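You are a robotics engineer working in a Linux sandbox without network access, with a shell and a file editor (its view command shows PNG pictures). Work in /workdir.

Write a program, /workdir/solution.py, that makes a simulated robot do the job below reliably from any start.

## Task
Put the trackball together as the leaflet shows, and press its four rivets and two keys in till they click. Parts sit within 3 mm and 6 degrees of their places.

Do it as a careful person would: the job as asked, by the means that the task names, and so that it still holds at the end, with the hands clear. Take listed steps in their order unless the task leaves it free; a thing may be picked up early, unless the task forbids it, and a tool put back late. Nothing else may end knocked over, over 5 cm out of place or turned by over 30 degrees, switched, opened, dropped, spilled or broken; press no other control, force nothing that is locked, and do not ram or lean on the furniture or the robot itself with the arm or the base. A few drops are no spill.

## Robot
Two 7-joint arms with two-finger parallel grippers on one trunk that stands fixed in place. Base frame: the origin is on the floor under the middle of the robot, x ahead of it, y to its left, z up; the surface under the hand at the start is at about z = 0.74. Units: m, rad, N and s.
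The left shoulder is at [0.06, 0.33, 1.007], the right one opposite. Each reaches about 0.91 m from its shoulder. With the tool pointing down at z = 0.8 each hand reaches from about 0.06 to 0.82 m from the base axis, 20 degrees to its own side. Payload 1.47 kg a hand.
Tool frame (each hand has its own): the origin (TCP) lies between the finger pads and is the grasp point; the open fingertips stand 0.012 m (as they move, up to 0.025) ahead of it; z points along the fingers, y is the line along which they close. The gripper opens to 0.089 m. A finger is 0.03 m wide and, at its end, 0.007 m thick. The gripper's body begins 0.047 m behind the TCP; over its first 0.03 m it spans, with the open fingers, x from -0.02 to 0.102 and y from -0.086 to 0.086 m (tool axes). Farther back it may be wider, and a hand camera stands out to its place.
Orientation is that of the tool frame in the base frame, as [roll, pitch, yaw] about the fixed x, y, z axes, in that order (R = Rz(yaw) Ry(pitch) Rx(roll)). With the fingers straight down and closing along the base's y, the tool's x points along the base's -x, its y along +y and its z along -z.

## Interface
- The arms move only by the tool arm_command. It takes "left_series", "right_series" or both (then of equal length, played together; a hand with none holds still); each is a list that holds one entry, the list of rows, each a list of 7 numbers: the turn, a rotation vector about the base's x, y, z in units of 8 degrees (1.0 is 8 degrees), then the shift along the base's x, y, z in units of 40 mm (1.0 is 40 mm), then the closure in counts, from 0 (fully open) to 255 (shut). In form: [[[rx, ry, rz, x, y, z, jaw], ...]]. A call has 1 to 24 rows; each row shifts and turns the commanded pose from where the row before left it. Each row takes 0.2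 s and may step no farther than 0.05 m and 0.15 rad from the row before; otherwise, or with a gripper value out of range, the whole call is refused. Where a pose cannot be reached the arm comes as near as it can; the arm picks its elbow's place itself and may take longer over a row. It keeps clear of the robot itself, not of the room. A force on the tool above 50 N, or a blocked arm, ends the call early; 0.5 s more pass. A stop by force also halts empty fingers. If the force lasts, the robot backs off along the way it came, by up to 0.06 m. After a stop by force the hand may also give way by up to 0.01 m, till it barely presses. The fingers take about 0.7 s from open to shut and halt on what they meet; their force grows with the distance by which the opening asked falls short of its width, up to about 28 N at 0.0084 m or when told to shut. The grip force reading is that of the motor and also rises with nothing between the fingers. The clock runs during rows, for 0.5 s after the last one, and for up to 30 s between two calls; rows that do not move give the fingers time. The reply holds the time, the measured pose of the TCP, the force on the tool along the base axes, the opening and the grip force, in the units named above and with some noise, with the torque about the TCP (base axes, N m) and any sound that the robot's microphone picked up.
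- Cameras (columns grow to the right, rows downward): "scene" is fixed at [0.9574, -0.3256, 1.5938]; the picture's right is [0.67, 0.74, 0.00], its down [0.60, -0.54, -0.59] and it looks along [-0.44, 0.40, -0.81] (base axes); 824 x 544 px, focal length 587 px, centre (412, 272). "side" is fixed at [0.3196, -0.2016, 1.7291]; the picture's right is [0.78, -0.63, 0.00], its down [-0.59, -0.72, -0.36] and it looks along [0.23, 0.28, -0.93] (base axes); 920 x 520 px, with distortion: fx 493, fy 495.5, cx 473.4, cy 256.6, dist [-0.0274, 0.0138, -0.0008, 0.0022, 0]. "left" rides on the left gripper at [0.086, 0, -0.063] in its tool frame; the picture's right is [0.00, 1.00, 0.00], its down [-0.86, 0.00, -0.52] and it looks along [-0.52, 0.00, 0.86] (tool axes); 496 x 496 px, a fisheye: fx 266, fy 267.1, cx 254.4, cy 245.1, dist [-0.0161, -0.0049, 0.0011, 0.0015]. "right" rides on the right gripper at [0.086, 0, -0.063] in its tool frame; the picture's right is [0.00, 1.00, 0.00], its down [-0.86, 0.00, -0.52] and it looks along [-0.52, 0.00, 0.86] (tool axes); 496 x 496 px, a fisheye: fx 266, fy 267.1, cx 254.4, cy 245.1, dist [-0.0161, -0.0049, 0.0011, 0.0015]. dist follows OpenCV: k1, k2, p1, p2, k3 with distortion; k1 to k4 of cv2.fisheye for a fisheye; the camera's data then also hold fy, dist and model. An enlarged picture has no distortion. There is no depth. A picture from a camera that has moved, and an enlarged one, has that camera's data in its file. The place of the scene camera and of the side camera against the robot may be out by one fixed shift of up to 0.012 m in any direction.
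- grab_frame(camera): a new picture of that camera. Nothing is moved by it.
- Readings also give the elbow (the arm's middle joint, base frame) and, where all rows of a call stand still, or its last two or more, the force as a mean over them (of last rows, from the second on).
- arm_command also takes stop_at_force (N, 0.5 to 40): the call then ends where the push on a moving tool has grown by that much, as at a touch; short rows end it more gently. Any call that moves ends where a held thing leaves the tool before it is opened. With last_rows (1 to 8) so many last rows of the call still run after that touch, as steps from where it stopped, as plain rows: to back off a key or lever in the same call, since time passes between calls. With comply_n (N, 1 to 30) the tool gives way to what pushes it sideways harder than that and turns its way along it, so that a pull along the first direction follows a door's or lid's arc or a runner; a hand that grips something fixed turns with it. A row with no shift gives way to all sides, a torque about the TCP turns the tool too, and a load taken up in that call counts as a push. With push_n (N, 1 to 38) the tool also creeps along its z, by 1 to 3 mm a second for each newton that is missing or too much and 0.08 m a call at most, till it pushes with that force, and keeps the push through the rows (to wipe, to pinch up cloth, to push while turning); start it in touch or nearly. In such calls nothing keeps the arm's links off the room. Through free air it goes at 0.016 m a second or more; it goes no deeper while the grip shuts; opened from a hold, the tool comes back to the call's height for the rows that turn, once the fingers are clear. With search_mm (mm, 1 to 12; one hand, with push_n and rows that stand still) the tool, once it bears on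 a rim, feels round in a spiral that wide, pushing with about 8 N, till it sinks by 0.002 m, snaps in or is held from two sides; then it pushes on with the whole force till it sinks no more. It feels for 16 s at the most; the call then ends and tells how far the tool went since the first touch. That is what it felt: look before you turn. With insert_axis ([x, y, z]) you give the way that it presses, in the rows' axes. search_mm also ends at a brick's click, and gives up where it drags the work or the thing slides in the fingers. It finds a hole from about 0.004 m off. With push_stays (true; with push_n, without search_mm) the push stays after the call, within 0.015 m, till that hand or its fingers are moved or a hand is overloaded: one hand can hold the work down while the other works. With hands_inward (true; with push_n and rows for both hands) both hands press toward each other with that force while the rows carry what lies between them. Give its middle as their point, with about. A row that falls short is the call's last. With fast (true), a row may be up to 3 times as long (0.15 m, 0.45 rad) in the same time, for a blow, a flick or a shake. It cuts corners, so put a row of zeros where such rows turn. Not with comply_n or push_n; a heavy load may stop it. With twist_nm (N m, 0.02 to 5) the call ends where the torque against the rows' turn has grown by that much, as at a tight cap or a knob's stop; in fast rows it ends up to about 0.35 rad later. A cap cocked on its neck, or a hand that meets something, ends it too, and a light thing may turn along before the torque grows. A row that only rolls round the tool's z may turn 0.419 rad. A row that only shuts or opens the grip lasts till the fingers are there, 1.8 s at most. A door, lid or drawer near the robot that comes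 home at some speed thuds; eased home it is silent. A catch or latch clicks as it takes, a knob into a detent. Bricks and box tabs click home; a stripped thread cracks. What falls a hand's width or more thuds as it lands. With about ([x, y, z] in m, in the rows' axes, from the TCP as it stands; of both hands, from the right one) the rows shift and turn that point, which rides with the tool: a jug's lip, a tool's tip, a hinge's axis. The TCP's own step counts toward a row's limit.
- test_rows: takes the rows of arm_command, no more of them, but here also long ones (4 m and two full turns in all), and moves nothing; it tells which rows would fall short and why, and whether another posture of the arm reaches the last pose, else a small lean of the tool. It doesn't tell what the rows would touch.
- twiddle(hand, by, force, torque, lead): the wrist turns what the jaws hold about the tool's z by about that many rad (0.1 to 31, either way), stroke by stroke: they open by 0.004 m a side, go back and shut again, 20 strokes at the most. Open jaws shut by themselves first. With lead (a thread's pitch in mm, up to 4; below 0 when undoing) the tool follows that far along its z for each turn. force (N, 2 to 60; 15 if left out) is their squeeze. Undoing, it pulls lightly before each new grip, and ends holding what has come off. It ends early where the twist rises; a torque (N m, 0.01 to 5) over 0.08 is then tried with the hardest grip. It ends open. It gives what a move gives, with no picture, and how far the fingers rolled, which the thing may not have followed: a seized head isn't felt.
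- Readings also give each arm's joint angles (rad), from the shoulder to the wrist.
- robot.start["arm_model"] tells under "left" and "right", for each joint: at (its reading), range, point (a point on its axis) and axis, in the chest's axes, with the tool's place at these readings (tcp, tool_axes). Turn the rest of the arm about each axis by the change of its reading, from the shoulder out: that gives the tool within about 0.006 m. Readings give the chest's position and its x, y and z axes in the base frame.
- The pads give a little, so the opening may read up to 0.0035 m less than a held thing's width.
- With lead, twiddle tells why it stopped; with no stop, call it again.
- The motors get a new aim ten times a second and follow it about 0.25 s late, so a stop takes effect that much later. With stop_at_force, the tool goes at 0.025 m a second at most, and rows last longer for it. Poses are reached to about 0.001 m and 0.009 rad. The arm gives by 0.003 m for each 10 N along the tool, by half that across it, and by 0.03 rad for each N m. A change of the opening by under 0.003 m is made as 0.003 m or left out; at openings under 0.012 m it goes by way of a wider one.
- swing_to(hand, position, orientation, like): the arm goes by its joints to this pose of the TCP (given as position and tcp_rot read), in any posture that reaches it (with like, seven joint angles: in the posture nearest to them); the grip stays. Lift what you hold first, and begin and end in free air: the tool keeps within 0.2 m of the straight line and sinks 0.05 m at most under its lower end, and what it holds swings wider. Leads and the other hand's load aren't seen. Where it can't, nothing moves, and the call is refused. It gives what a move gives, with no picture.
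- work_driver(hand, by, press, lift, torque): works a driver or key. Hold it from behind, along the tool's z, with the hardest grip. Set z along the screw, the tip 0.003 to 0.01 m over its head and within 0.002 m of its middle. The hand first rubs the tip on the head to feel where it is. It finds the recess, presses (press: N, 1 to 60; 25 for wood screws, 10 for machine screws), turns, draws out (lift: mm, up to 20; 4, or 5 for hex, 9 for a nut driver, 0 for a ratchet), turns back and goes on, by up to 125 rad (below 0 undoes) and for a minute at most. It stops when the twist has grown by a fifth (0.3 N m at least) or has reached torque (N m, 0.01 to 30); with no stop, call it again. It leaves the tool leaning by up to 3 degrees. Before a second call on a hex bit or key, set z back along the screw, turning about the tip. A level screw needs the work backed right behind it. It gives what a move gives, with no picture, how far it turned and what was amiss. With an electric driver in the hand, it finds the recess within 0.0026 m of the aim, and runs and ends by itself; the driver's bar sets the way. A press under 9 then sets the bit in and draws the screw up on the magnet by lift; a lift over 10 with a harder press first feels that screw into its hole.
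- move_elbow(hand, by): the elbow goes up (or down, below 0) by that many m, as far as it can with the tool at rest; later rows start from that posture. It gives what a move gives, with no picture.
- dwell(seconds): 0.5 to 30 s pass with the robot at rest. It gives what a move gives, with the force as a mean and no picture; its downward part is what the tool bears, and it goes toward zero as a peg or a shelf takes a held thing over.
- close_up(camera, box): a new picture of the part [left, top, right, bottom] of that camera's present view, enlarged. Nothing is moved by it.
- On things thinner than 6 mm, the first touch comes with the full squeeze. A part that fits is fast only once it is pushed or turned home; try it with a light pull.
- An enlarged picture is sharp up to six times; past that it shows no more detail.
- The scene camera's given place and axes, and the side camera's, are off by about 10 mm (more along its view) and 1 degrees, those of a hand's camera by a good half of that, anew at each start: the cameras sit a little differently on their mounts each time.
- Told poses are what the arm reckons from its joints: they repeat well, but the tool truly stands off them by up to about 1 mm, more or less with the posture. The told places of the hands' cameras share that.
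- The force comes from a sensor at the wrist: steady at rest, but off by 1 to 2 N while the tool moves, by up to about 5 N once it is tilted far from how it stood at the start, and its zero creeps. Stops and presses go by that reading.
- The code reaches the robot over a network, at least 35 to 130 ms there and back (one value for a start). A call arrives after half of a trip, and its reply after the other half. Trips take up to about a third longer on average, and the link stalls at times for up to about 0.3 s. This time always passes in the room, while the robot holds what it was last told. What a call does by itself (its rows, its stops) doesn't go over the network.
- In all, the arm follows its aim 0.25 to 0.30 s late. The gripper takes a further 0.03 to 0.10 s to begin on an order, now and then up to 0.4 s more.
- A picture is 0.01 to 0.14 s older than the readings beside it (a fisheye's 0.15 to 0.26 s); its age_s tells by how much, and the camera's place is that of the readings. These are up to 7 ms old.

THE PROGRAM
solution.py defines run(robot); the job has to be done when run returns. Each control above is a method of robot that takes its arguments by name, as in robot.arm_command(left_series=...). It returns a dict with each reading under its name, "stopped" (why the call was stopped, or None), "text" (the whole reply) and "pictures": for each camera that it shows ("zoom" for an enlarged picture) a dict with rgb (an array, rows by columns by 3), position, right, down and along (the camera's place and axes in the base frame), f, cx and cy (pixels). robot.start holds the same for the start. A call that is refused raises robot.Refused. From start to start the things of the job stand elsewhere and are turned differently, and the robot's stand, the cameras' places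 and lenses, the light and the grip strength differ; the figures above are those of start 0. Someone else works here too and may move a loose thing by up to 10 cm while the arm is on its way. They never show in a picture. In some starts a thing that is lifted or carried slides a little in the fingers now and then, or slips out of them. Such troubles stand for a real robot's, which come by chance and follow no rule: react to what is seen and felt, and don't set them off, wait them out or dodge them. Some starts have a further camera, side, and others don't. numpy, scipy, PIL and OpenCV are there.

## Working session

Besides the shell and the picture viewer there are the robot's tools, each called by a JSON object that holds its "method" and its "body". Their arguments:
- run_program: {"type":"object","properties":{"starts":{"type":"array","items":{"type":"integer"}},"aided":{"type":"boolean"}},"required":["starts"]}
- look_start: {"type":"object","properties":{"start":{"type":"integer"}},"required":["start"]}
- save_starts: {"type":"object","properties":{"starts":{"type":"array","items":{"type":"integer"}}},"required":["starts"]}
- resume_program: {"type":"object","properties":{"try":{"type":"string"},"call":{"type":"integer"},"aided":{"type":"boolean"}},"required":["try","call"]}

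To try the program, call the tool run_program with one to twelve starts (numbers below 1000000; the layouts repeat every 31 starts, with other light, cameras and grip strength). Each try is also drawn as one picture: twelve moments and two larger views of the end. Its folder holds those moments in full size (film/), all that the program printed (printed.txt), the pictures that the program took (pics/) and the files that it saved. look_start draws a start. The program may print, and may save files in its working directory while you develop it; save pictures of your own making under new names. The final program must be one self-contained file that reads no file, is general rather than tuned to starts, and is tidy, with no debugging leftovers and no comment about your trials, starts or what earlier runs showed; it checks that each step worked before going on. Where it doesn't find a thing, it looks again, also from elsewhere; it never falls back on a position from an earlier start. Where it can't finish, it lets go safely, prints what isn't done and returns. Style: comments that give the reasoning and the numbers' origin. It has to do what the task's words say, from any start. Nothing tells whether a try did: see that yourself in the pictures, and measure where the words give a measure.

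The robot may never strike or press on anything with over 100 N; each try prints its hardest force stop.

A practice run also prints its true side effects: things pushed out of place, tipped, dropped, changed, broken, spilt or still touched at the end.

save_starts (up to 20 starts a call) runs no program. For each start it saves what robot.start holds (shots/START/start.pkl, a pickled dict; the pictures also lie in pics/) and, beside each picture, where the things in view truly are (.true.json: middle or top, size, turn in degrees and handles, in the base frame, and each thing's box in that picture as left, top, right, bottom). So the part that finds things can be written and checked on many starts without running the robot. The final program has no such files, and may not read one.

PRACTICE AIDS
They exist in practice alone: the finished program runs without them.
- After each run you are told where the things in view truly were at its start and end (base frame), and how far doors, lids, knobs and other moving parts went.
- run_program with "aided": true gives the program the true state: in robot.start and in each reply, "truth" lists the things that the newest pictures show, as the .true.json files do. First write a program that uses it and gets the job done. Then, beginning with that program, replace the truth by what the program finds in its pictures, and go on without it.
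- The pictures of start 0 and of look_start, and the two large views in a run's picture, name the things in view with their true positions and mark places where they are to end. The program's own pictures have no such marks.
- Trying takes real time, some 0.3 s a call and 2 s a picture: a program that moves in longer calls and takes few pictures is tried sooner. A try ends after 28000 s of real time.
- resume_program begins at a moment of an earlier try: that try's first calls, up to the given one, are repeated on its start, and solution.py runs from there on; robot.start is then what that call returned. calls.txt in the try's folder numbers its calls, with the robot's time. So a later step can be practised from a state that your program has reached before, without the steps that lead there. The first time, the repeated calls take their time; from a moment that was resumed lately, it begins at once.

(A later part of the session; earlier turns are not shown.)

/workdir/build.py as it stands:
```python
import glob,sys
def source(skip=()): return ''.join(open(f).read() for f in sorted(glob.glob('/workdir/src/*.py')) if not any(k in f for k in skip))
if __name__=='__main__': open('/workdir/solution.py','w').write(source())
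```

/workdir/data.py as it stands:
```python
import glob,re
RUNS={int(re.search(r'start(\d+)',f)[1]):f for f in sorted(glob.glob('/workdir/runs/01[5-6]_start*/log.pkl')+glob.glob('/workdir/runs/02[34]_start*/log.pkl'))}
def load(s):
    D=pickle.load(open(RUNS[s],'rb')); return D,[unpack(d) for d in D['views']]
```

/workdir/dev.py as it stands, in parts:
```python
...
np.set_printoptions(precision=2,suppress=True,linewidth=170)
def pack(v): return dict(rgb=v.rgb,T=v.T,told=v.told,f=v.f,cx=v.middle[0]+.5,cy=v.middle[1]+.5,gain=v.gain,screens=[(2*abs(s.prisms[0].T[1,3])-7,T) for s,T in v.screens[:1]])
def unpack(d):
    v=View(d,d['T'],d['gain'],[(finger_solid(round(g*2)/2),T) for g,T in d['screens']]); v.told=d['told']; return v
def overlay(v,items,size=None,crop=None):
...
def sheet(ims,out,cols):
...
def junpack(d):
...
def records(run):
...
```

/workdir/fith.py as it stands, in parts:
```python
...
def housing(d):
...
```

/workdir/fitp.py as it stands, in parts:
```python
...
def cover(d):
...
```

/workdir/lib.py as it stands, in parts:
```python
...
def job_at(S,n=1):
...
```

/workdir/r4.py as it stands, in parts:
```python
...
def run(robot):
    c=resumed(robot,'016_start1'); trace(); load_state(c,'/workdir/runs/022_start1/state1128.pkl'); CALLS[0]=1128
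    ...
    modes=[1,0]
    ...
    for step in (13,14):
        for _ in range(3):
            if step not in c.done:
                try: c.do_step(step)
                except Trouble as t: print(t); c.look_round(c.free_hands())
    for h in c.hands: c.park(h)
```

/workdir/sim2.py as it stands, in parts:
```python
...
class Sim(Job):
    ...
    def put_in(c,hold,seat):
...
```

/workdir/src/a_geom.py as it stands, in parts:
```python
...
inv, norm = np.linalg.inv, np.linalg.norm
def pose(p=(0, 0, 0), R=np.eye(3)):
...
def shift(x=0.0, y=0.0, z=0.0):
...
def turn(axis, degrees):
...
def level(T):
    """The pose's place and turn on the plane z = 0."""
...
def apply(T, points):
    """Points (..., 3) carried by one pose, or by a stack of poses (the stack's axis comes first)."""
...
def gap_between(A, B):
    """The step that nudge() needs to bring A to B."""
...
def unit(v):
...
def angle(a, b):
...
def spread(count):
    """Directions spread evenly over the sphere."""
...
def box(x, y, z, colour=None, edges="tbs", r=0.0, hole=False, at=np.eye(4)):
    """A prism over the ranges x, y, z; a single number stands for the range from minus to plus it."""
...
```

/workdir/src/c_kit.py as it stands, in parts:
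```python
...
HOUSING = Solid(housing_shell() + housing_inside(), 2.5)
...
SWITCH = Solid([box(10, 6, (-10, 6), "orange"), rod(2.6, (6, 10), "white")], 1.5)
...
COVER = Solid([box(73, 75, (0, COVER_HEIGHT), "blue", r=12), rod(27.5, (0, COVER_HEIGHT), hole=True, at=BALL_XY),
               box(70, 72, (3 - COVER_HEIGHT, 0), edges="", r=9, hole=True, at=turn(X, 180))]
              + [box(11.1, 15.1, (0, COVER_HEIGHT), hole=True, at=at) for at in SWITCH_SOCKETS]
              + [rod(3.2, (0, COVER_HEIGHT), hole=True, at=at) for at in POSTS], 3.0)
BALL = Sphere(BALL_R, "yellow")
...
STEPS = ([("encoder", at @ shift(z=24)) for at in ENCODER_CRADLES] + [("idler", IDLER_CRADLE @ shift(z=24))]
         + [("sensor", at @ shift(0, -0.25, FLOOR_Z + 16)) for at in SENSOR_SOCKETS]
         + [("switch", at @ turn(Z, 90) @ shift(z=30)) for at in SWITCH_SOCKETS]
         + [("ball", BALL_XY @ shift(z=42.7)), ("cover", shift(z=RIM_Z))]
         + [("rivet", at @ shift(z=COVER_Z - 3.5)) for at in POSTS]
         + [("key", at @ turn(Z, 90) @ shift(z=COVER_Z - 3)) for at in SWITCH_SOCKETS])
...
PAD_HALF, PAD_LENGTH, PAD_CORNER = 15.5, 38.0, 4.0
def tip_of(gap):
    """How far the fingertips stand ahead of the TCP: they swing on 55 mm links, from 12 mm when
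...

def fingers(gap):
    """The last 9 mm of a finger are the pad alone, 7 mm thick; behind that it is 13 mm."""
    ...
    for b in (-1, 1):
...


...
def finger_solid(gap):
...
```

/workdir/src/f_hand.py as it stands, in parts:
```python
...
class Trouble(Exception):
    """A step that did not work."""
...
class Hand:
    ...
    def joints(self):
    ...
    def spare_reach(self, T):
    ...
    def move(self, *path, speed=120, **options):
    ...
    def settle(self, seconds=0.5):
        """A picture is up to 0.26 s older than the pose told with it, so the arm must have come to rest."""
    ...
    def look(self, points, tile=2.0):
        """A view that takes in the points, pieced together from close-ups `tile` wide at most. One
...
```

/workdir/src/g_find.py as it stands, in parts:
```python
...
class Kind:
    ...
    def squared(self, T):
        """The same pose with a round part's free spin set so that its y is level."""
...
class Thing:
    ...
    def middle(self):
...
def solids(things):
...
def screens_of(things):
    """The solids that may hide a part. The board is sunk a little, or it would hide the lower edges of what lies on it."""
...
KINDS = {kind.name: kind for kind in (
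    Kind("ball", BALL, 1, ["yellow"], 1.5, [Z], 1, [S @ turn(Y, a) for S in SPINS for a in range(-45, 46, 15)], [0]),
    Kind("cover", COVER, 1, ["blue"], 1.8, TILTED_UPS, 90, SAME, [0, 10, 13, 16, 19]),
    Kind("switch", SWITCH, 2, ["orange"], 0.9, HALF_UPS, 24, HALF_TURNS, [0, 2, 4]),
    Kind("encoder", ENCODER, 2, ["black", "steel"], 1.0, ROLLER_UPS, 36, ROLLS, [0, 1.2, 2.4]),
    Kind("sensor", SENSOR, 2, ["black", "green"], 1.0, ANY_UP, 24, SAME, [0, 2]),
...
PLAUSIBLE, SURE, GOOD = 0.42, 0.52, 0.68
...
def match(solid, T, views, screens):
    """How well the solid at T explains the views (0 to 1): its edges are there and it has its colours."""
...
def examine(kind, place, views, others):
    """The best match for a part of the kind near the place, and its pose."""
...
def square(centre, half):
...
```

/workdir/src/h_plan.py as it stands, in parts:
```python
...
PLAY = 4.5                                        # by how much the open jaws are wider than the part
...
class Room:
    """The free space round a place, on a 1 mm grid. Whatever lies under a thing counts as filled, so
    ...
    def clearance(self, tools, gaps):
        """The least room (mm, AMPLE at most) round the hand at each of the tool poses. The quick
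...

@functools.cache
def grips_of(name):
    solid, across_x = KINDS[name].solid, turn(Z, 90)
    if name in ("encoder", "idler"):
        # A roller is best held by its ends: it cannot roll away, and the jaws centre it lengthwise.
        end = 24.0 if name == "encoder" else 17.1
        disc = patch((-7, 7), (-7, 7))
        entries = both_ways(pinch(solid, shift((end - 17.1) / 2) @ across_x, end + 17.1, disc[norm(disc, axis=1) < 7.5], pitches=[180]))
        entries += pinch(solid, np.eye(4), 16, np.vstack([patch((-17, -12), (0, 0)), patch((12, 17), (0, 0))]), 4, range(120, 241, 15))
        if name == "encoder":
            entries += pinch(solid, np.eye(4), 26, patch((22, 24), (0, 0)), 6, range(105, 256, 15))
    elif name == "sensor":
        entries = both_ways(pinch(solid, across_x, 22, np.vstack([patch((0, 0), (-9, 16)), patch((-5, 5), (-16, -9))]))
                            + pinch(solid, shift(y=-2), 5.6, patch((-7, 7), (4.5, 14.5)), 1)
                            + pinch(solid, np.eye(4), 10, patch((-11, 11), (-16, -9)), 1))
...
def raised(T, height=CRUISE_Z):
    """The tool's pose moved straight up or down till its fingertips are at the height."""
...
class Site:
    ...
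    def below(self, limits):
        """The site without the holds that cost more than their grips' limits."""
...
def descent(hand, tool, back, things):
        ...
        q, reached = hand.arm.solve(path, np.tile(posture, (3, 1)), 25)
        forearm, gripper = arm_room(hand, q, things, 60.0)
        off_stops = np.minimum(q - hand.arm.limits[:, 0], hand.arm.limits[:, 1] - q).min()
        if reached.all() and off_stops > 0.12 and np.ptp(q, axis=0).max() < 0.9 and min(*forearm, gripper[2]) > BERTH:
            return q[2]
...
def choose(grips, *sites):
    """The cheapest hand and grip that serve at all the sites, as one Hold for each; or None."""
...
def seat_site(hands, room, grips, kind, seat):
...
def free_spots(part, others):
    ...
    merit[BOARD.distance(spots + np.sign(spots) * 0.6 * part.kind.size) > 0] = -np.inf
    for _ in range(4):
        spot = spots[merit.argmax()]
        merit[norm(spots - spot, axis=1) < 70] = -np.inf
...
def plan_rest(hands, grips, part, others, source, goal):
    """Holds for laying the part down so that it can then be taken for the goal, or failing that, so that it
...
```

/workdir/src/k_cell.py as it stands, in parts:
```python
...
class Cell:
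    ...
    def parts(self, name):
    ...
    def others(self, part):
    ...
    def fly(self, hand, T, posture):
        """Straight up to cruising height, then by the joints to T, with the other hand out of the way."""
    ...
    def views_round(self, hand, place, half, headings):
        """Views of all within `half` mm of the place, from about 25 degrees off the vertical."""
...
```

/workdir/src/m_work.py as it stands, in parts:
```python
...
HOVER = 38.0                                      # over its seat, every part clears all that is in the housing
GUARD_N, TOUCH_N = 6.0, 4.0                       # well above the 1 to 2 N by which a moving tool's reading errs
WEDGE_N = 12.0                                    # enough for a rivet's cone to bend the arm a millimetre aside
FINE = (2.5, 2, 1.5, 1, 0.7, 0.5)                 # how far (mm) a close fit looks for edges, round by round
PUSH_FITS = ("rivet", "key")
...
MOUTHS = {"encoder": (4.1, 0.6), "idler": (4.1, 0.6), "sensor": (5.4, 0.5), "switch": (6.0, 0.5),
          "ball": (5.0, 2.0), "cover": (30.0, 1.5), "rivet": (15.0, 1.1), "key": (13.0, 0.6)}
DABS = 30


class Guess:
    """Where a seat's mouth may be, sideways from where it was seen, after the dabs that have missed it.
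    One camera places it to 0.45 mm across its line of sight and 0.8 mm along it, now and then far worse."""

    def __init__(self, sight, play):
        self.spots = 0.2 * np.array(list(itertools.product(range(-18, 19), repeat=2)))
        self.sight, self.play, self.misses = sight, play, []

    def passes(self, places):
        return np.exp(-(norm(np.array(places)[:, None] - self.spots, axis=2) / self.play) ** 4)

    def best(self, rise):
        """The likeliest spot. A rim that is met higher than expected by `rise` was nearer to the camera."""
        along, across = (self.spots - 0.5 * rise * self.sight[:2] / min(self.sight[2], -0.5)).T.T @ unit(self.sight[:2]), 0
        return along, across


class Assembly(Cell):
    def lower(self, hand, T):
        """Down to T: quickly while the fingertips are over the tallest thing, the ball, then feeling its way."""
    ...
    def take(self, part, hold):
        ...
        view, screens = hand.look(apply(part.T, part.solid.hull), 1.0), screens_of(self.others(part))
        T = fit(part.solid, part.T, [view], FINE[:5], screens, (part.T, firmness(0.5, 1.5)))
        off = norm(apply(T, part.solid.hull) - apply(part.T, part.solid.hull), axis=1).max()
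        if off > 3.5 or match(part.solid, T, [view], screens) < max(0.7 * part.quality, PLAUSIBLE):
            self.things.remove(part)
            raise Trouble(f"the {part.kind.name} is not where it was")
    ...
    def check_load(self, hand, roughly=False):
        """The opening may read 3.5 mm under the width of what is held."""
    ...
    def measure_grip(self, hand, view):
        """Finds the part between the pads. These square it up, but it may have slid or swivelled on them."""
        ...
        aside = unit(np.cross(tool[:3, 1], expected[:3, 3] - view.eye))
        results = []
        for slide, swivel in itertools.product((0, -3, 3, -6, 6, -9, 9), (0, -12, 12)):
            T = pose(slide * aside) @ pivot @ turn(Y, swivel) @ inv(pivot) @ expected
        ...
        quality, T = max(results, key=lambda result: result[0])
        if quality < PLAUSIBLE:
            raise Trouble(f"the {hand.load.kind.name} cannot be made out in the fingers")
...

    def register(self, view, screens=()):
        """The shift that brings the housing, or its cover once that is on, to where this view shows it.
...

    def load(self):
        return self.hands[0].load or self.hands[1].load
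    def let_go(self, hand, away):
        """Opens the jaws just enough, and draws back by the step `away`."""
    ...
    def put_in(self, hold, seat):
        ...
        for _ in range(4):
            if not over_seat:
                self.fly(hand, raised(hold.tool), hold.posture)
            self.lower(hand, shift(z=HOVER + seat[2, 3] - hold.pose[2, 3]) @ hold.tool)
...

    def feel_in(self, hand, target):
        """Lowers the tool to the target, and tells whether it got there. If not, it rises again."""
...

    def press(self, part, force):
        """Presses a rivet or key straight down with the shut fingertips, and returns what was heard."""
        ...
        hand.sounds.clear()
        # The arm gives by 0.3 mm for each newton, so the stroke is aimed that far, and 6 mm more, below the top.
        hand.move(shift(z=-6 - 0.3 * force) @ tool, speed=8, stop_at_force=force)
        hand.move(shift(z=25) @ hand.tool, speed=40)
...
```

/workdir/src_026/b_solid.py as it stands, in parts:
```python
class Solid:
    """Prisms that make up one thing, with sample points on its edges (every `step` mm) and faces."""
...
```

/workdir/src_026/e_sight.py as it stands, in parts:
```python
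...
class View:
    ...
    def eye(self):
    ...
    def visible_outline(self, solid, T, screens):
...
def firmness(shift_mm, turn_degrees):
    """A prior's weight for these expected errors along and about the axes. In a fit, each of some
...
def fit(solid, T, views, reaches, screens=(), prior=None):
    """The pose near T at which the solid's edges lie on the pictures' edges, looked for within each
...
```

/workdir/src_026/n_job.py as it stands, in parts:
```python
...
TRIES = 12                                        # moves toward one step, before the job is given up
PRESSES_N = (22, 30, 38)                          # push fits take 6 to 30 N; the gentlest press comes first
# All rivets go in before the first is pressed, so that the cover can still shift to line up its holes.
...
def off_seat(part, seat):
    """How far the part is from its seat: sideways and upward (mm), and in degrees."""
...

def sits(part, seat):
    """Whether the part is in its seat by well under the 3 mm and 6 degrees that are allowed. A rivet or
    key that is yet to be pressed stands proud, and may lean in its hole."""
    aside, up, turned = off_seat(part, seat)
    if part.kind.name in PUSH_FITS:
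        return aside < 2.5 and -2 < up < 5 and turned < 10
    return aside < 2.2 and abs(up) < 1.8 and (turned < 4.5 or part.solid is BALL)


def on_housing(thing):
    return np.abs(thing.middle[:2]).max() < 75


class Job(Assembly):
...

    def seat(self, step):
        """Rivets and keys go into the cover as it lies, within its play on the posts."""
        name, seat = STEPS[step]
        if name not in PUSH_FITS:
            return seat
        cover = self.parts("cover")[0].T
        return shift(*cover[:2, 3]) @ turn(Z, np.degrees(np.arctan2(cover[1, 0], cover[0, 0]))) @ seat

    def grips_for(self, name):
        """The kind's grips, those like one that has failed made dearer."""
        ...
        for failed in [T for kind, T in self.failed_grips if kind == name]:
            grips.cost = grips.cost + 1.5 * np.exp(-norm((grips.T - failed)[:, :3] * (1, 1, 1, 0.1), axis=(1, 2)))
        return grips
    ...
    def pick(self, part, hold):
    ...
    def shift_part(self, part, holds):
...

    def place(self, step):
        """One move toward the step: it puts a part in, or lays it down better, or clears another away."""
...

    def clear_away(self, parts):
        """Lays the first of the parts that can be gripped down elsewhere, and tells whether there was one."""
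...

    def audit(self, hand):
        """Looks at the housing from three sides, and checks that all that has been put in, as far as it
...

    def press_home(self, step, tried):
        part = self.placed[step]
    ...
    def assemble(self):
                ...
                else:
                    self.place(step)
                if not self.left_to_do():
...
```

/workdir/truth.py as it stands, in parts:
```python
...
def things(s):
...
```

```bash
cd /workdir && cat > ed.py <<'E'
def sub(f,a,b):
    p=f'/workdir/src/{f}.py'; s=open(p).read(); assert s.count(a)==1,(f,a,s.count(a)); open(p,'w').write(s.replace(a,b))
def cut(f,a,b,new):
    p=f'/workdir/src/{f}.py'; s=open(p).read(); i=s.index(a); j=s.index(b,i) if b else len(s); open(p,'w').write(s[:i]+new+s[j:])
E
python3 - <<'E'
from ed import *
cut('m_work','DABS = 30','class Assembly','''DABS = 30


def next_spot(sight, play, misses, rise):
    """Where to dab next, sideways from where the seat was seen, after the dabs that met its rim at `misses`.
    One camera places a seat to 0.45 mm across its line of sight and 0.8 mm along it, now and then far
    worse. A rim that is met higher than expected, by `rise`, was nearer along that line."""
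    spots, along = 0.2 * np.array(list(itertools.product(range(-15, 16), repeat=2))), unit(sight[:2])
    off = (spots - 0.5 * rise * sight[:2] / min(sight[2], -0.5)) @ np.c_[along / 0.8, along[::-1] * (-1, 1) / 0.45]

    def passes(places):
        return np.exp(-(norm(np.array(places)[:, None] - spots, axis=2) / play) ** 4)

    chance = (1 + (off ** 2).sum(1) / 6) ** -4 * (1 - 0.9 * passes(misses)).prod(0)
    return spots[(passes(spots) @ chance).argmax()]


''')
sub('m_work','''        T = fit(part.solid, part.T, [view], FINE[:5], screens, (part.T, firmness(0.5, 1.5)))
        off = norm(apply(T, part.solid.hull) - apply(part.T, part.solid.hull), axis=1).max()
        if off > 3.5 or match(part.solid, T, [view], screens) < max(0.7 * part.quality, PLAUSIBLE):
''','''        # One view cannot tell how far off the part is, so it is kept at its height.
        T = fit(part.solid, part.T, [view], FINE[:5], screens, (part.T, firmness((0.6, 0.6, 0.12), 1.5)))
        off = norm(apply(T, part.solid.hull) - apply(part.T, part.solid.hull), axis=1).max()
        if off > 3.5 or match(part.solid, T, [view], screens) < (max(0.7 * part.quality, PLAUSIBLE) if part.inspected else GOOD):
''')
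cut('m_work','''        results = []
        for slide, swivel''','''        if quality < PLAUSIBLE:''','''        results, shown = [], len(view.visible_outline(solid, expected, ())[0])
        for slide, swivel in itertools.product((0, -3, 3, -6, 6, -9, 9), (0, -6, 6, -13, 13)):
            T = pose(slide * aside) @ pivot @ turn(Y, swivel) @ inv(pivot) @ expected
            T = fit(solid, T, [view], FINE, (), (T, axes @ firmness(0.25 + abs(slide) / 3, (0.5, 2, 0.5)) @ axes.T))
            # Mostly it has not moved at all; and a pose that hides much of it is cheaply matched.
            moved = gap_between(expected, T)
            doubt = 0.012 * norm(moved[:3]) + 0.006 * np.degrees(norm(moved[3:]))
            results.append((match(solid, T, [view], ()) * min(len(view.visible_outline(solid, T, ())[0]) / (0.85 * shown + 1), 1), doubt, T))
        quality, _, T = max(results, key=lambda result: result[0] - result[1])
''')
cut('m_work','''    def register(''','''    def load(''','''    def bearer(self):
        """What the next parts go into: the housing, or its cover once that is on."""
        return next((cover for cover in self.parts("cover") if cover.seat is not None), self.things[0])

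    def register(self, view, screens=()):
        """The shift that brings the bearer to where this view shows it. It cancels what the arm and its
        camera are off by in this posture."""
        base = self.bearer()
        screens = solids(thing for thing in self.others(base) if thing.kind and thing is not self.load()) + list(screens)
        prior = (base.T, firmness((1.5, 1.5, 0.25), (0.05, 0.05, 0.5)))
        return fit(base.solid, base.T, [view], (3.5,) + FINE, screens, prior) @ inv(base.T)

''')
cut('m_work','''        for _ in range(4):
            if not over_seat:''','''            if not over_seat:
                grips = Grips''','''        for _ in range(3):
            if not over_seat:
                self.fly(hand, raised(hold.tool), hold.posture)
            drop = hold.pose[2, 3] - seat[2, 3]
            self.lower(hand, shift(z=HOVER - drop) @ hold.tool)
            self.check_load(hand)
            hand.settle()
            around = apply(hand.held, part.solid.hull)[:, None] + 8 * spread(12)
            view = hand.look(np.vstack([*around, square(seat[:3, 3], 30)]), 1.0)
            self.measure_grip(hand, view)
            tool = hold.pose @ hand.grip
            over_seat = hold.room.clearance(tool[None], np.array([hand.width + PLAY]))[0] > 0 and hand.spare_reach(tool) > 3
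            home = self.register(view, [(part.solid, hand.held)]) @ shift(z=-drop) @ tool
            if over_seat and self.feel_in(hand, home, drop, unit(seat[:3, 3] - view.eye)):
                self.let_go(hand, 20 * Z)
                part.T = seat
                return
''')
cut('m_work','''    def feel_in(''','''    def press(''','''    def feel_in(self, hand, home, drop, sight):
        """Dabs the part down till it passes its seat's rim, lowers the tool to `drop` over its pose `home`,
        and tells whether that worked. A seat's play is no more than the arm's scatter of half a millimetre.
        The part is lifted between dabs, because sliding it on the rim would drag the light board along."""
        def offset():
            return hand.tool[:3, 3] - home[:3, 3]

        mouth, play = MOUTHS[hand.load.kind.name]
        rims, misses, scatter, aim, rise = [mouth], [], [np.zeros(2)], np.zeros(2), 0.0
        hand.move(shift(z=mouth + 3) @ home, speed=25, stop_at_force=GUARD_N)
        while len(misses) < DABS and offset()[2] < mouth + 6:
            top, rim, floor = mouth + max(rise, 0) + 3, mouth + rise, drop + rise - 0.7
            hand.move(*(shift(*place) @ home for place in ((*offset()[:2], top), (*aim, top), (*aim, rim - 2.5))),
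                      speed=12, stop_at_force=TOUCH_N)
            deep = (mouth + drop) / 2 + rise
            for force, least in ((TOUCH_N, floor), (WEDGE_N, deep)):
                if least < offset()[2] < rim - 1.4:
                    hand.move(shift(z=floor - offset()[2]) @ hand.tool, speed=12, stop_at_force=force)
            self.check_load(hand)
            if offset()[2] < deep:
                return True
            rims, misses, scatter = rims + [offset()[2]], misses + [offset()[:2]], scatter + [offset()[:2] - aim]
            rise = np.clip(np.median(rims) - mouth, -3, 3)
            aim = next_spot(sight, play, misses, rise) - np.mean(scatter, 0)
        hand.move(shift(z=HOVER - offset()[2]) @ hand.tool, speed=40)
        return False

''')
sub('m_work','''        # The arm gives by 0.3 mm for each newton, so the stroke is aimed that far, and 6 mm more, below the top.
        hand.move(shift(z=-6 - 0.3 * force) @ tool, speed=8, stop_at_force=force)''','''        # A stretched arm gives by up to 0.7 mm for each newton; the stroke is long enough to end by its force.
        hand.move(shift(z=-3 - 0.7 * force) @ tool, speed=8, stop_at_force=force)''')
E
cat > t29.py <<'E'
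# re-measure the recorded grips with the present code
from lib import *
R=pickle.load(open('v/grips026.pkl','rb')); out=[]
for r in R:
    if r['tag']!='grip' or (len(sys.argv)>1 and r['s']%2!=int(sys.argv[1])): continue
    c=job_at(r['state']); h=c.hands[r['side']=='right']; v=junpack(r['view']); old=h.grip.copy(); h.grip=r['pre'].copy()
    try: c.measure_grip(h,v); ok=''
    except Trouble: ok='TROUBLE'
    f=lambda g: gap_between(inv(r['pre']),inv(g))*[1,1,1,57,57,57]
    out.append((h.load.kind.name,r['s'],r['n'],f(old),f(h.grip),match(h.load.solid,h.tool@inv(old),[v],()),match(h.load.solid,h.held,[v],()),ok))
pickle.dump(out,open(f'v/t29_{sys.argv[1]}.pkl','wb'))
E
time (python3 t29.py 0 & python3 t29.py 1; wait); python3 - <<'E'
import pickle,numpy as np
np.set_printoptions(precision=1,suppress=True,linewidth=170)
D=sum((pickle.load(open(f'/workdir/v/t29_{k}.pkl','rb')) for k in (0,1)),[])
print(len(D))
for k,s,n,a,b,qa,qb,ok in sorted(D,key=lambda d:d[:3]):
    if max(np.abs(a[:3]).max(),np.abs(b[:3]).max())>2.2 or max(abs(a[4]),abs(b[4]))>5 or ok or qb<.62: print(k[:3],f'{s}.{n}',a[[0,1,2,4]],f'{qa:.2f} ->',b[[0,1,2,4]],f'{qb:.2f}',ok)
E
```

```text
259
bal 35.35 [6.7 0.  1.6 0. ] 0.87 -> [ 6.7  0.   1.7 -0. ] 0.87 
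bal 39.28 [11.9 -0.3  0.1 -0. ] 0.94 -> [11.9 -0.3  0.1 -0. ] 0.94 
cov 34.25 [-1.2  0.1 -0.2 -0.4] 0.56 -> [-1.1  0.1 -0.2 -0.3] 0.56 
cov 34.44 [-0.   0.5  0.3 -0. ] 0.49 -> [-0.   0.5  0.3 -0.1] 0.49 
cov 34.45 [-0.  -0.4 -0.1  0.2] 0.50 -> [-0.  -0.4 -0.1  0.1] 0.50 
cov 34.46 [0.2 0.1 0.3 0.2] 0.49 -> [0.1 0.1 0.3 0.1] 0.49 
cov 34.47 [-0.3 -0.1  0.3  0.3] 0.49 -> [-0.3 -0.   0.3  0.2] 0.50 
cov 34.65 [-0.1  0.1 -0.2  0. ] 0.49 -> [-0.   0.1 -0.1  0. ] 0.49 
cov 34.66 [-0.1  0.1  0.4  0.4] 0.48 -> [-0.1  0.1  0.3  0.4] 0.48 
cov 34.67 [0.5 0.1 0.2 0.3] 0.48 -> [0.4 0.1 0.2 0.2] 0.48 
cov 34.68 [-0.  -0.3  0.5  0.4] 0.48 -> [-0.  -0.3  0.5  0.4] 0.48 
cov 37.52 [-3.   0.9  1.8 -3.5] 0.82 -> [-3.   0.9  1.8 -3.5] 0.82 
cov 39.31 [2.9 0.5 1.9 3.4] 0.91 -> [2.9 0.4 1.9 3.4] 0.91 
cov 40.50 [2.2 1.2 2.  2.7] 0.82 -> [2.3 1.1 2.  2.7] 0.82 
cov 40.54 [-4.  -1.4  3.1 -4.7] 0.89 -> [-4.  -1.4  3.1 -4.7] 0.89 
cov 40.68 [2.4 0.7 1.9 2.8] 0.81 -> [2.4 0.4 1.9 2.7] 0.82 
cov 40.69 [ 3.2 -0.4  2.2  3.7] 0.81 -> [ 3.9 -0.1  1.7  3.8] 0.80 
cov 40.73 [-3.7 -0.2  2.9 -4.1] 0.87 -> [-3.7 -0.2  2.9 -4.1] 0.88 
cov 40.75 [-3.1  0.4  2.3 -3.4] 0.88 -> [-3.1  0.4  2.4 -3.3] 0.88 
cov 40.81 [-2.2  0.2  0.9 -2.5] 0.83 -> [-2.2  0.1  0.9 -2.4] 0.83 
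cov 40.82 [-3.  -0.5  0.7 -3.1] 0.82 -> [-3.1 -0.5  0.7 -3. ] 0.82 
cov 40.83 [-2.8  0.3  0.5 -2.1] 0.82 -> [-2.8  0.3  0.5 -2.1] 0.82 
cov 40.88 [ 3.1 -0.   0.9  3.2] 0.52 -> [4.2 0.9 2.6 4.8] 0.82 
enc 35.1 [-1.5 -0.3  3.2  0.2] 0.87 -> [-1.4 -0.3  3.  -0. ] 0.87 
enc 38.1 [ 0.4  0.2  3.4 -0. ] 0.88 -> [0.6 0.3 3.1 0. ] 0.88 
idl 38.7 [-4.9 -0.5 -6.7  0. ] 0.80 -> [-0.7 -0.3  1.2 -0. ] 0.78 
idl 41.7 [ 0.3 -1.2  0.2 -0. ] 0.87 -> [ 0.5 -1.2 -0.  -6. ] 0.87 
riv 33.36 [-0.8 -0.6 -0.8 10.2] 0.83 -> [-2.9 -1.3 -0.7 -0.6] 0.92 
riv 38.40 [ 0.2  0.9 -0.5 13. ] 0.79 -> [-1.4  0.9 -0.6 -0.5] 0.92 
riv 38.43 [-2.4  0.3 -5.1 11. ] 0.66 -> [-0.   0.2 -0.   1.2] 0.45 
riv 38.55 [-0.4  0.1  1.9 11.6] 0.83 -> [ 0.4  0.2 -0.6  0.7] 0.79 
riv 38.60 [-0.8  0.2  2.3  9.6] 0.84 -> [0.  0.1 0.  0.7] 0.81 
riv 38.65 [-0.6  0.3  1.2  9.1] 0.83 -> [0.1 0.2 0.2 7.5] 0.83 
riv 38.70 [0.3 0.2 0.9 8.3] 0.84 -> [-0.4  0.5  0.1 -0.1] 0.81 
riv 38.75 [ 0.4 -0.2  1.   9.3] 0.83 -> [ 0.1 -0.1  0.   1.1] 0.79 
riv 40.37 [-1.  -0.2 -2.5 -1.7] 0.89 -> [-1.2 -0.2 -2.3 -0.1] 0.89 
riv 41.56 [ 1.  -0.5  1.7 19.4] 0.77 -> [-0.5 -1.3 -1.3 -4.3] 0.83 
riv 41.63 [-0.7 -1.1 -0.7  9.3] 0.80 -> [-0.8 -0.5 -2.4 -0.7] 0.86 
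riv 41.68 [-0.9  0.5 -1.7 -8.5] 0.68 -> [-1.1  0.2 -1.  -0.6] 0.64 
riv 41.75 [ -1.6  -1.1  -3.8 -13.6] 0.68 -> [-2.2 -1.5 -1.7 -0.4] 0.63 
riv 41.81 [ -0.1   0.8  -1.7 -10.2] 0.63 -> [-0.7  0.5 -1.1  0.3] 0.60 
sen 31.16 [ 0.3 -0.2 -0.1  9.1] 0.83 -> [ 0.8 -0.2 -0.2  2.9] 0.79 
sen 32.15 [-2.1  0.6  0.   5.6] 0.68 -> [-2.2  0.6  0.   2.5] 0.67 
sen 37.14 [0.2 0.  0.3 1.4] 0.71 -> [0.7 0.2 1.2 5.4] 0.83 
sen 42.11 [-1.3  0.8 -0.9 -0.8] 0.75 -> [-2.4  0.8 -0.1  0.2] 0.76 
swi 32.32 [ 0.5 -1.5  0.7 -1.8] 0.60 -> [ 0.6 -1.5  0.7 -0.4] 0.60 
swi 32.35 [ 0.8 -0.6  0.7 -1.9] 0.61 -> [ 0.9 -0.6  0.8  0. ] 0.61 
swi 32.38 [ 1.  -1.1  1.1 -2.7] 0.61 -> [ 1.2 -1.2  1.2 -0.5] 0.61 
swi 32.40 [ 2.2 -1.3  1.   3.6] 0.56 -> [ 1.6 -1.5  1.5 -0.5] 0.60 
swi 35.24 [ -1.5  -0.1  -2.5 -19.4] 0.48 -> [-2.1 -1.3 -1.1  5.7] 0.55 
swi 35.25 [-0.1 -1.  -0.3 -2.4] 0.45 -> [-0.1 -0.  -0.1 -1.4] 0.44 
swi 35.26 [-0.1 -0.4 -0.   0.2] 0.53 -> [-0.  -0.3 -0.   0.3] 0.52 
swi 35.27 [ 0.1 -0.1  0.1  0.4] 0.53 -> [ 0.  -0.1  0.  -0.1] 0.53 
swi 36.17 [-0.5  0.1 -0.1 -0.9] 0.59 -> [-0.3  0.1 -0.2 -0.3] 0.60 
swi 38.22 [-8.5  0.8 -6.5  8.9] 0.79 -> [ 0.   0.3  0.1 -0.4] 0.71 
swi 39.22 [-1.2  0.3  1.7  2.7] 0.57 -> [-0.   0.3  0.1 -0.4] 0.54 
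swi 39.25 [ 0.6  0.1  0.8 -1.1] 0.58 -> [-0.2 -0.1  2.   1.6] 0.58 
swi 40.20 [-5.9  0.7 -6.3  1.6] 0.87 -> [ 0.1  0.4  0.1 -0.1] 0.79 
swi 40.21 [ 4.5 -1.1  8.9 -3.4] 0.66 -> [ 4.4 -1.1  9.  -2.9] 0.67 
swi 40.26 [ 0.2  1.7  0.4 -1.9] 0.47 -> [ 0.   1.9  0.5 -4. ] 0.50 
real	2m27.757s
user	4m15.395s
sys	0m2.861s
```

```bash
cd /workdir
cat > t24.py <<'E'
from lib import *
G={(r['s'],r['n']):r for r in pickle.load(open('v/grips026.pkl','rb'))}
ims=[]
for a in sys.argv[1:]:
    r=G[tuple(map(int,a.split('.')))]; c=job_at(r['state']); h=[h for h in c.hands if h.side==r['side']][0]; v=junpack(r['view'])
    h.grip=r['pre'].copy(); pre=h.held
    with contextlib.suppress(Trouble): c.measure_grip(h,v)
    im=overlay(v,[(h.load.solid,h.held),(h.load.solid,pre)],400); im=cv2.copyMakeBorder(im[:400],0,max(400-len(im),0),0,0,0); cv2.putText(im,a,(3,18),0,.6,(0,255,0),2); ims.append(im)
sheet(ims,'v/a.jpg',4)
E
python3 t24.py 35.35 39.28 34.25 34.44 40.21 40.20 38.43 32.32
```

```text
(no output)
```

View /workdir/v/a.jpg

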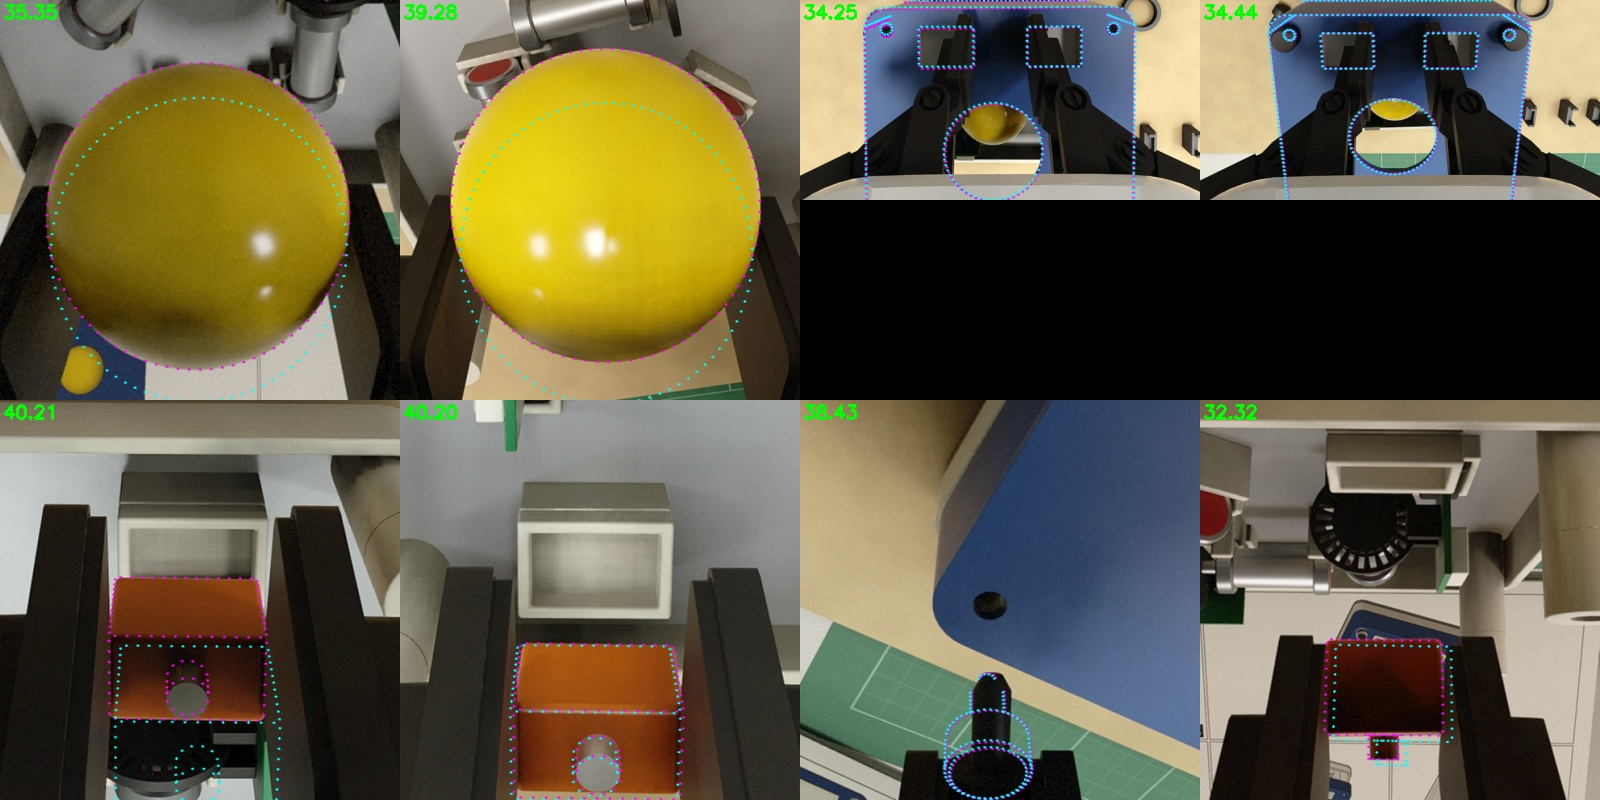

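```bash
cd /workdir && python3 - <<'E'
from ed import *
cut('c_kit','def fingers(gap):',None,'''@functools.cache
def gripper(gap):
    """What of the gripper stands in its camera's way. The last 9 mm of a finger are the pad alone, 7 mm
    thick; behind that it is 13 mm, and a link runs from its root to a knuckle on the body."""
    tip, prisms = tip_of(gap), [box((-22, 30), 52, (-60, -47), edges="")]
    for b in (-1, 1):
        upright = shift(0, b * (gap / 2 + 3.5), tip - PAD_LENGTH / 2) @ turn(X, -90)
        root, knuckle = np.array([0, b * (gap / 2 + 12), tip - 40]), np.array([0, b * (44 + 0.3 * gap), -55])
        link = pose(root) @ turn(X, -b * angle(knuckle - root, Z))
        prisms += [box(PAD_HALF, PAD_LENGTH / 2, 3.5, r=PAD_CORNER, edges="", at=upright),
                   box(10, (b * (gap / 2 + 7), b * (gap / 2 + 13)), (tip - PAD_LENGTH, tip - 9), edges=""),
                   box(12, 9, (0, norm(knuckle - root)), edges="", at=link)]
    return Solid(prisms, 10.0)
''')
sub('f_hand','finger_solid(','gripper(')
sub('h_plan','forearm, gripper = arm_room','forearm, body = arm_room'); sub('h_plan','gripper[2]','body[2]')
s=open('dev.py').read().replace('finger_solid(','gripper(').replace('2*abs(s.prisms[0].T[1,3])-7','2*abs(s.prisms[1].T[1,3])-7'); open('dev.py','w').write(s)

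sub('n_job','''PRESSES_N =''','''SNUG = 11.0                                       # a hold costs about this with half a millimetre of room
PRESSES_N =''')
cut('n_job','def sits(part, seat):','def on_housing','''def sits(part, seat):
    """Whether the part is in its seat by well under the 3 mm and 6 degrees that are allowed. The tilt of
    a small part is not seen that well, but its height gives it away. The cover gets down only round
    the posts. A rivet or key that is yet to be pressed stands proud, and may lean in its hole."""
    aside, up, turned = off_seat(part, seat)
    if part.kind.name in PUSH_FITS:
        return aside < 2.5 and -2 < up < 5 and turned < 15
    return (abs(up) < 1.8 and aside < (8 if part.solid is COVER else 2.2)
            and turned < {BALL: 180, SWITCH: 8}.get(part.solid, 4.5))


''')
cut('n_job','''    def seat(self, step):''','''    def grips_for(''','''    def seat(self, step):
        """Rivets and keys go into the cover as it lies, within its play on the posts."""
        name, seat = STEPS[step]
        return level((self.bearer() if name in PUSH_FITS else self.things[0]).T) @ seat

''')
sub('n_job','grips.cost + 1.5 * np.exp','grips.cost + 3 * np.exp')
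cut('n_job','''    def place(self, step):''','''    def clear_away(''','''    def place(self, step, tried):
        """One move toward the step: it puts a part in, or lays it down better, or clears another away."""
        name, seat = STEPS[step][0], self.seat(step)
        loose = [part for part in self.parts(name) if part.seat is None]
        for part in loose:
            if sits(part, seat):
                part.seat, self.placed[step] = seat, part
                return
        if self.clear_away(sorted((thing for thing in self.loose() if on_housing(thing) and thing not in loose),
                                  key=lambda thing: -thing.middle[2])):
            return
        if not loose:
            raise Trouble(f"no {name} is to be seen")
        grips, options = self.grips_for(name), []
        for part in loose:
            if not options or norm(part.middle[:2]) < 130 or norm(options[-1][0].middle[:2]) < 130:
                goal = seat_site(self.hands, Room(self.others(part), seat[:3, 3]), grips, part.kind, seat)
            options.append((part, self.source(part, grips), goal))
        # A hold that has hardly any room in the seat is used only if laying the part down anew does not help.
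        for limit in [SNUG] * (tried < TRIES / 2) + [np.inf]:
            limited = [(part, source, goal.below(limit - grips.cost)) for part, source, goal in options]
            if self.put_directly(step, grips, limited) or self.turn_over(grips, limited):
                return
        if not self.turn_over(grips, ((part, self.source(part, grips, slant), goal)
                                      for slant in (1, -1) for part, _, goal in options)):
            self.make_room(loose[0])

    def put_directly(self, step, grips, options):
        """Puts in the handiest of the parts, if there is a grip that serves both where it lies and in the seat."""
        plans = [(part, holds) for part, *sites in options for holds in [choose(grips, *sites)] if holds]
        if not plans:
            return False
        # A part that lies in the housing or on the cover is in the way of the others.
        part, (here, there) = min(plans, key=lambda plan: plan[1][0].cost + plan[1][1].cost - 20 * on_housing(plan[0]))
        self.pick(part, here)
        there.hand.sounds.clear()
        self.put_in(there, self.seat(step))
        part.seat, self.placed[step] = self.seat(step), part
        self.heard[step] = list(there.hand.sounds)
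        self.audit(there.hand)
        return True

    def turn_over(self, grips, options):
        """Lays the first of the parts that allows it down so that it can then be taken for its seat."""
        for part, source, goal in options:
            holds = choose(grips, source) and plan_rest(self.hands, grips, part, self.others(part), source, goal)
            if holds:
                self.shift_part(part, holds)
                return True
        return False

    def make_room(self, stuck):
        """Clears a neighbour away from a part that cannot be gripped; if there is none, the part was misjudged."""
        apart = {thing: norm(thing.middle - stuck.middle) - thing.kind.size for thing in self.loose() if thing is not stuck}
        if not self.clear_away(sorted((thing for thing in apart if apart[thing] < 90), key=apart.get)):
            self.focus = stuck.middle
            self.things.remove(stuck)
            raise Trouble(f"the {stuck.kind.name} cannot be gripped where it seems to lie")

''')
cut('n_job','''    def audit(self, hand):''','''    def press_home(''','''    def follow(self, views):
        """Finds the bearer anew and returns how it has moved: the board may slide, and the cover has play."""
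        base, (housing, *board) = self.bearer(), self.things[:3]
        before = level(base.T)
        base.T = fit(base.solid, base.T, views, (5, 4, 3) + FINE[:4], screens_of(self.others(base)))
        housing.T = level(housing.T)
        # The views of one hand alone are out by up to 1.6 mm, which is no reason to doubt the board's place.
        if norm(apply(housing.T, HOUSING.hull) - apply(board[0].T, HOUSING.hull), axis=1).max() > 3:
            for thing in board:
                thing.T = housing.T
        return level(base.T) @ inv(before)

    def confirm(self, step, views):
        """Whether the views show the step's part in its seat, rather than lying some other way there."""
        part, seat = self.placed[step], self.seat(step)
        screens = screens_of(self.others(part))
        part.T = fit(part.solid, part.T, views, (3,) + FINE[:5], screens, (part.T, firmness(2, 4)))
        part.quality = match(part.solid, part.T, views, screens)
        if part.quality < GOOD:
            quality, T = examine(part.kind, seat[:3, 3], views, self.others(part))
            if quality > part.quality + 0.05:
                part.quality, part.T = quality, part.kind.squared(T)
        return part.quality > PLAUSIBLE and sits(part, seat)

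    def audit(self, hand):
        """Looks at the housing from three sides, and checks that all that has been put in, as far as it
        shows, sits in its place. What does not counts as loose again, and so does the ball over it."""
        self.focus = np.zeros(3)
        views = self.views_round(hand, 30 * Z, 95, (135, 35, -75))
        moved, base = self.follow(views), self.bearer()
        for view in views:
            view.T = inv(self.register(view)) @ view.T
        borne = [step for step, part in self.placed.items() if (part.kind.name in PUSH_FITS) == (base.solid is COVER)]
        for step in borne:
            self.placed[step].T = moved @ self.placed[step].T
        # The cover is judged till the first rivet shows that it is on rightly.
        wrong = [step for step in borne or [max(self.placed)] if not self.confirm(step, views)]
        if wrong:
            names = ", ".join(STEPS[step][0] for step in wrong)
            for step in [step for step in self.placed if step in wrong or step > min(wrong) and STEPS[step][0] == "ball"]:
                self.placed.pop(step).seat = None
                self.pressed.discard(step)
            raise Trouble(f"not in its place: {names}")

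''')
sub('n_job','self.place(step)','self.place(step, tries[task] - 1)')
s=open('sim2.py').read(); open('sim2.py','w').write(s)
E
cat > t30.py <<'E'
# re-judge the recorded audits with the present code; also the seats that are still empty
from lib import *
out=[]
for s in map(int,sys.argv[1:]):
    for r in records(f'026_start{s}'):
        if r['tag']!='audit': continue
        c=job_at(r['pre']); views=[junpack(v) for v in r['views']]; c.views_round=lambda *a:views
        if not c.placed: continue
        res={}; conf=Job.confirm
        def confirm(step,views):
            ok=conf(c,step,views); p=c.placed[step]; res[step]=(ok,p.quality,*off_seat(p,c.seat(step))); return ok
        c.confirm=confirm; placed=dict(c.placed)
        with contextlib.suppress(Trouble): c.audit(c.hands[0])
        nxt=min(set(range(16))-set(placed)); empty=None
        if nxt<15 and nxt!=8 and (nxt<8 or 8 in c.placed):
            k=KINDS[STEPS[nxt][0]]; p=Thing(k.solid,c.seat(nxt),k); p.seat=p.T; c.things.append(p); c.placed[nxt]=p
            empty=(nxt,conf(c,nxt,views),p.quality)
        out.append((s,r['call'],res,empty,gap_between(np.eye(4),c.things[0].T)))
    pickle.dump(out,open(f'v/t30_{sys.argv[1]}.pkl','wb'))
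E
time (python3 t30.py 31 33 35 37 39 41 & python3 t30.py 32 34 36 38 40 42; wait); cat > t31.py <<'E'
import pickle,numpy as np,collections
D=sum((pickle.load(open(f'/workdir/v/t30_{k}.pkl','rb')) for k in (31,32)),[])
N='enc enc idl sen sen swi swi bal cov riv riv riv riv key key'.split(); Q=collections.defaultdict(list); E=collections.defaultdict(list)
for s,call,res,empty,H in D:
    for k,(ok,q,a,u,t) in res.items():
        if ok: Q[N[k]].append((q,a,abs(u),t))
        else: print(s,call,k,N[k],f'{q:.2f} {a:.1f} {u:.1f} {t:.0f}')
    if empty:
        E[N[empty[0]]].append(empty[2])
        if empty[1]: print(s,call,'EMPTY ACCEPTED',empty)
for k,v in Q.items(): v=np.array(v); print(k,len(v),'q',np.percentile(v[:,0],[0,5,50]).round(2),'max',v[:,1:].max(0).round(1),'p95',np.percentile(v[:,1:],95,axis=0).round(1),'empty',np.sort(E[k])[-3:].round(2))
E
python3 t31.py
```

```text
39 136 1 enc 0.86 0.5 2.1 7
41 328 5 swi 0.74 1.4 6.0 2
41 893 12 riv 0.75 5.3 8.5 76
41 1011 12 riv 0.77 5.7 9.0 76
41 1199 12 riv 0.77 6.5 8.8 75
41 1211 12 riv 0.77 6.4 9.0 75
41 1257 12 riv 0.76 5.5 9.0 76
41 1268 12 riv 0.76 5.5 8.7 76
41 1375 12 riv 0.76 5.6 8.5 76
41 1476 12 riv 0.75 5.5 9.0 76
41 1507 12 riv 0.76 5.6 8.7 76
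41 1618 12 riv 0.72 6.0 8.8 76
41 1630 12 riv 0.76 5.9 9.0 77
41 1662 12 riv 0.71 6.1 8.7 77
41 1696 12 riv 0.77 6.1 9.0 76
41 1743 12 riv 0.74 4.5 9.1 75
41 1754 12 riv 0.71 4.6 9.0 76
41 1788 12 riv 0.14 2.6 -4.7 18
38 564 11 riv 0.70 2.3 9.7 72
38 684 11 riv 0.76 6.6 9.5 81
38 772 11 riv 0.79 6.5 9.1 81
38 819 11 riv 0.77 6.5 9.3 81
38 851 11 riv 0.67 6.7 9.2 79
38 883 11 riv 0.73 6.9 9.0 78
38 927 11 riv 0.73 6.7 8.8 77
38 939 11 riv 0.69 6.6 9.1 76
38 970 11 riv 0.76 6.4 9.2 81
38 1013 11 riv 0.78 6.4 9.2 81
38 1025 11 riv 0.69 6.4 9.5 81
38 1056 11 riv 0.78 6.4 9.3 81
38 1099 11 riv 0.77 6.3 9.2 80
38 1111 11 riv 0.69 6.2 9.2 81
38 1143 11 riv 0.76 6.3 9.1 80
38 1187 11 riv 0.76 6.2 9.0 80
38 1199 11 riv 0.68 6.1 9.1 80
38 1231 11 riv 0.74 6.3 9.0 79
38 1274 11 riv 0.76 6.1 8.9 79
40 317 6 swi 0.81 2.8 2.4 179
40 545 9 riv 0.73 6.9 8.8 65
enc 181 q [0.63 0.7  0.79] max [0.8 0.5 2.2] p95 [0.7 0.2 1.8] empty [0.29 0.3  0.31]
idl 72 q [0.64 0.69 0.78] max [0.9 0.7 2.4] p95 [0.7 0.4 1.5] empty [0.42 0.46 0.47]
sen 108 q [0.65 0.71 0.75] max [1.  0.7 3.1] p95 [0.8 0.6 2.7] empty [0.32 0.33 0.35]
swi 57 q [0.71 0.72 0.77] max [1.1 0.5 4.6] p95 [0.8 0.4 3.3] empty [0.31 0.31 0.32]
bal 11 q [0.87 0.87 0.9 ] max [0.1 0.5 0. ] p95 [0.1 0.5 0. ] empty [0. 0. 0.]
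cov 11 q [0.87 0.87 0.89] max [1.9 0.8 0.4] p95 [1.6 0.7 0.3] empty []
riv 250 q [0.74 0.79 0.83] max [1.1 2.2 2.2] p95 [0.9 2.  1.9] empty [0.17 0.17 0.18]
key 21 q [0.72 0.73 0.75] max [0.5 2.7 1.6] p95 [0.4 2.4 1. ] empty [0.09 0.09 0.09]
real	4m47.989s
user	8m24.505s
sys	0m8.342s
```

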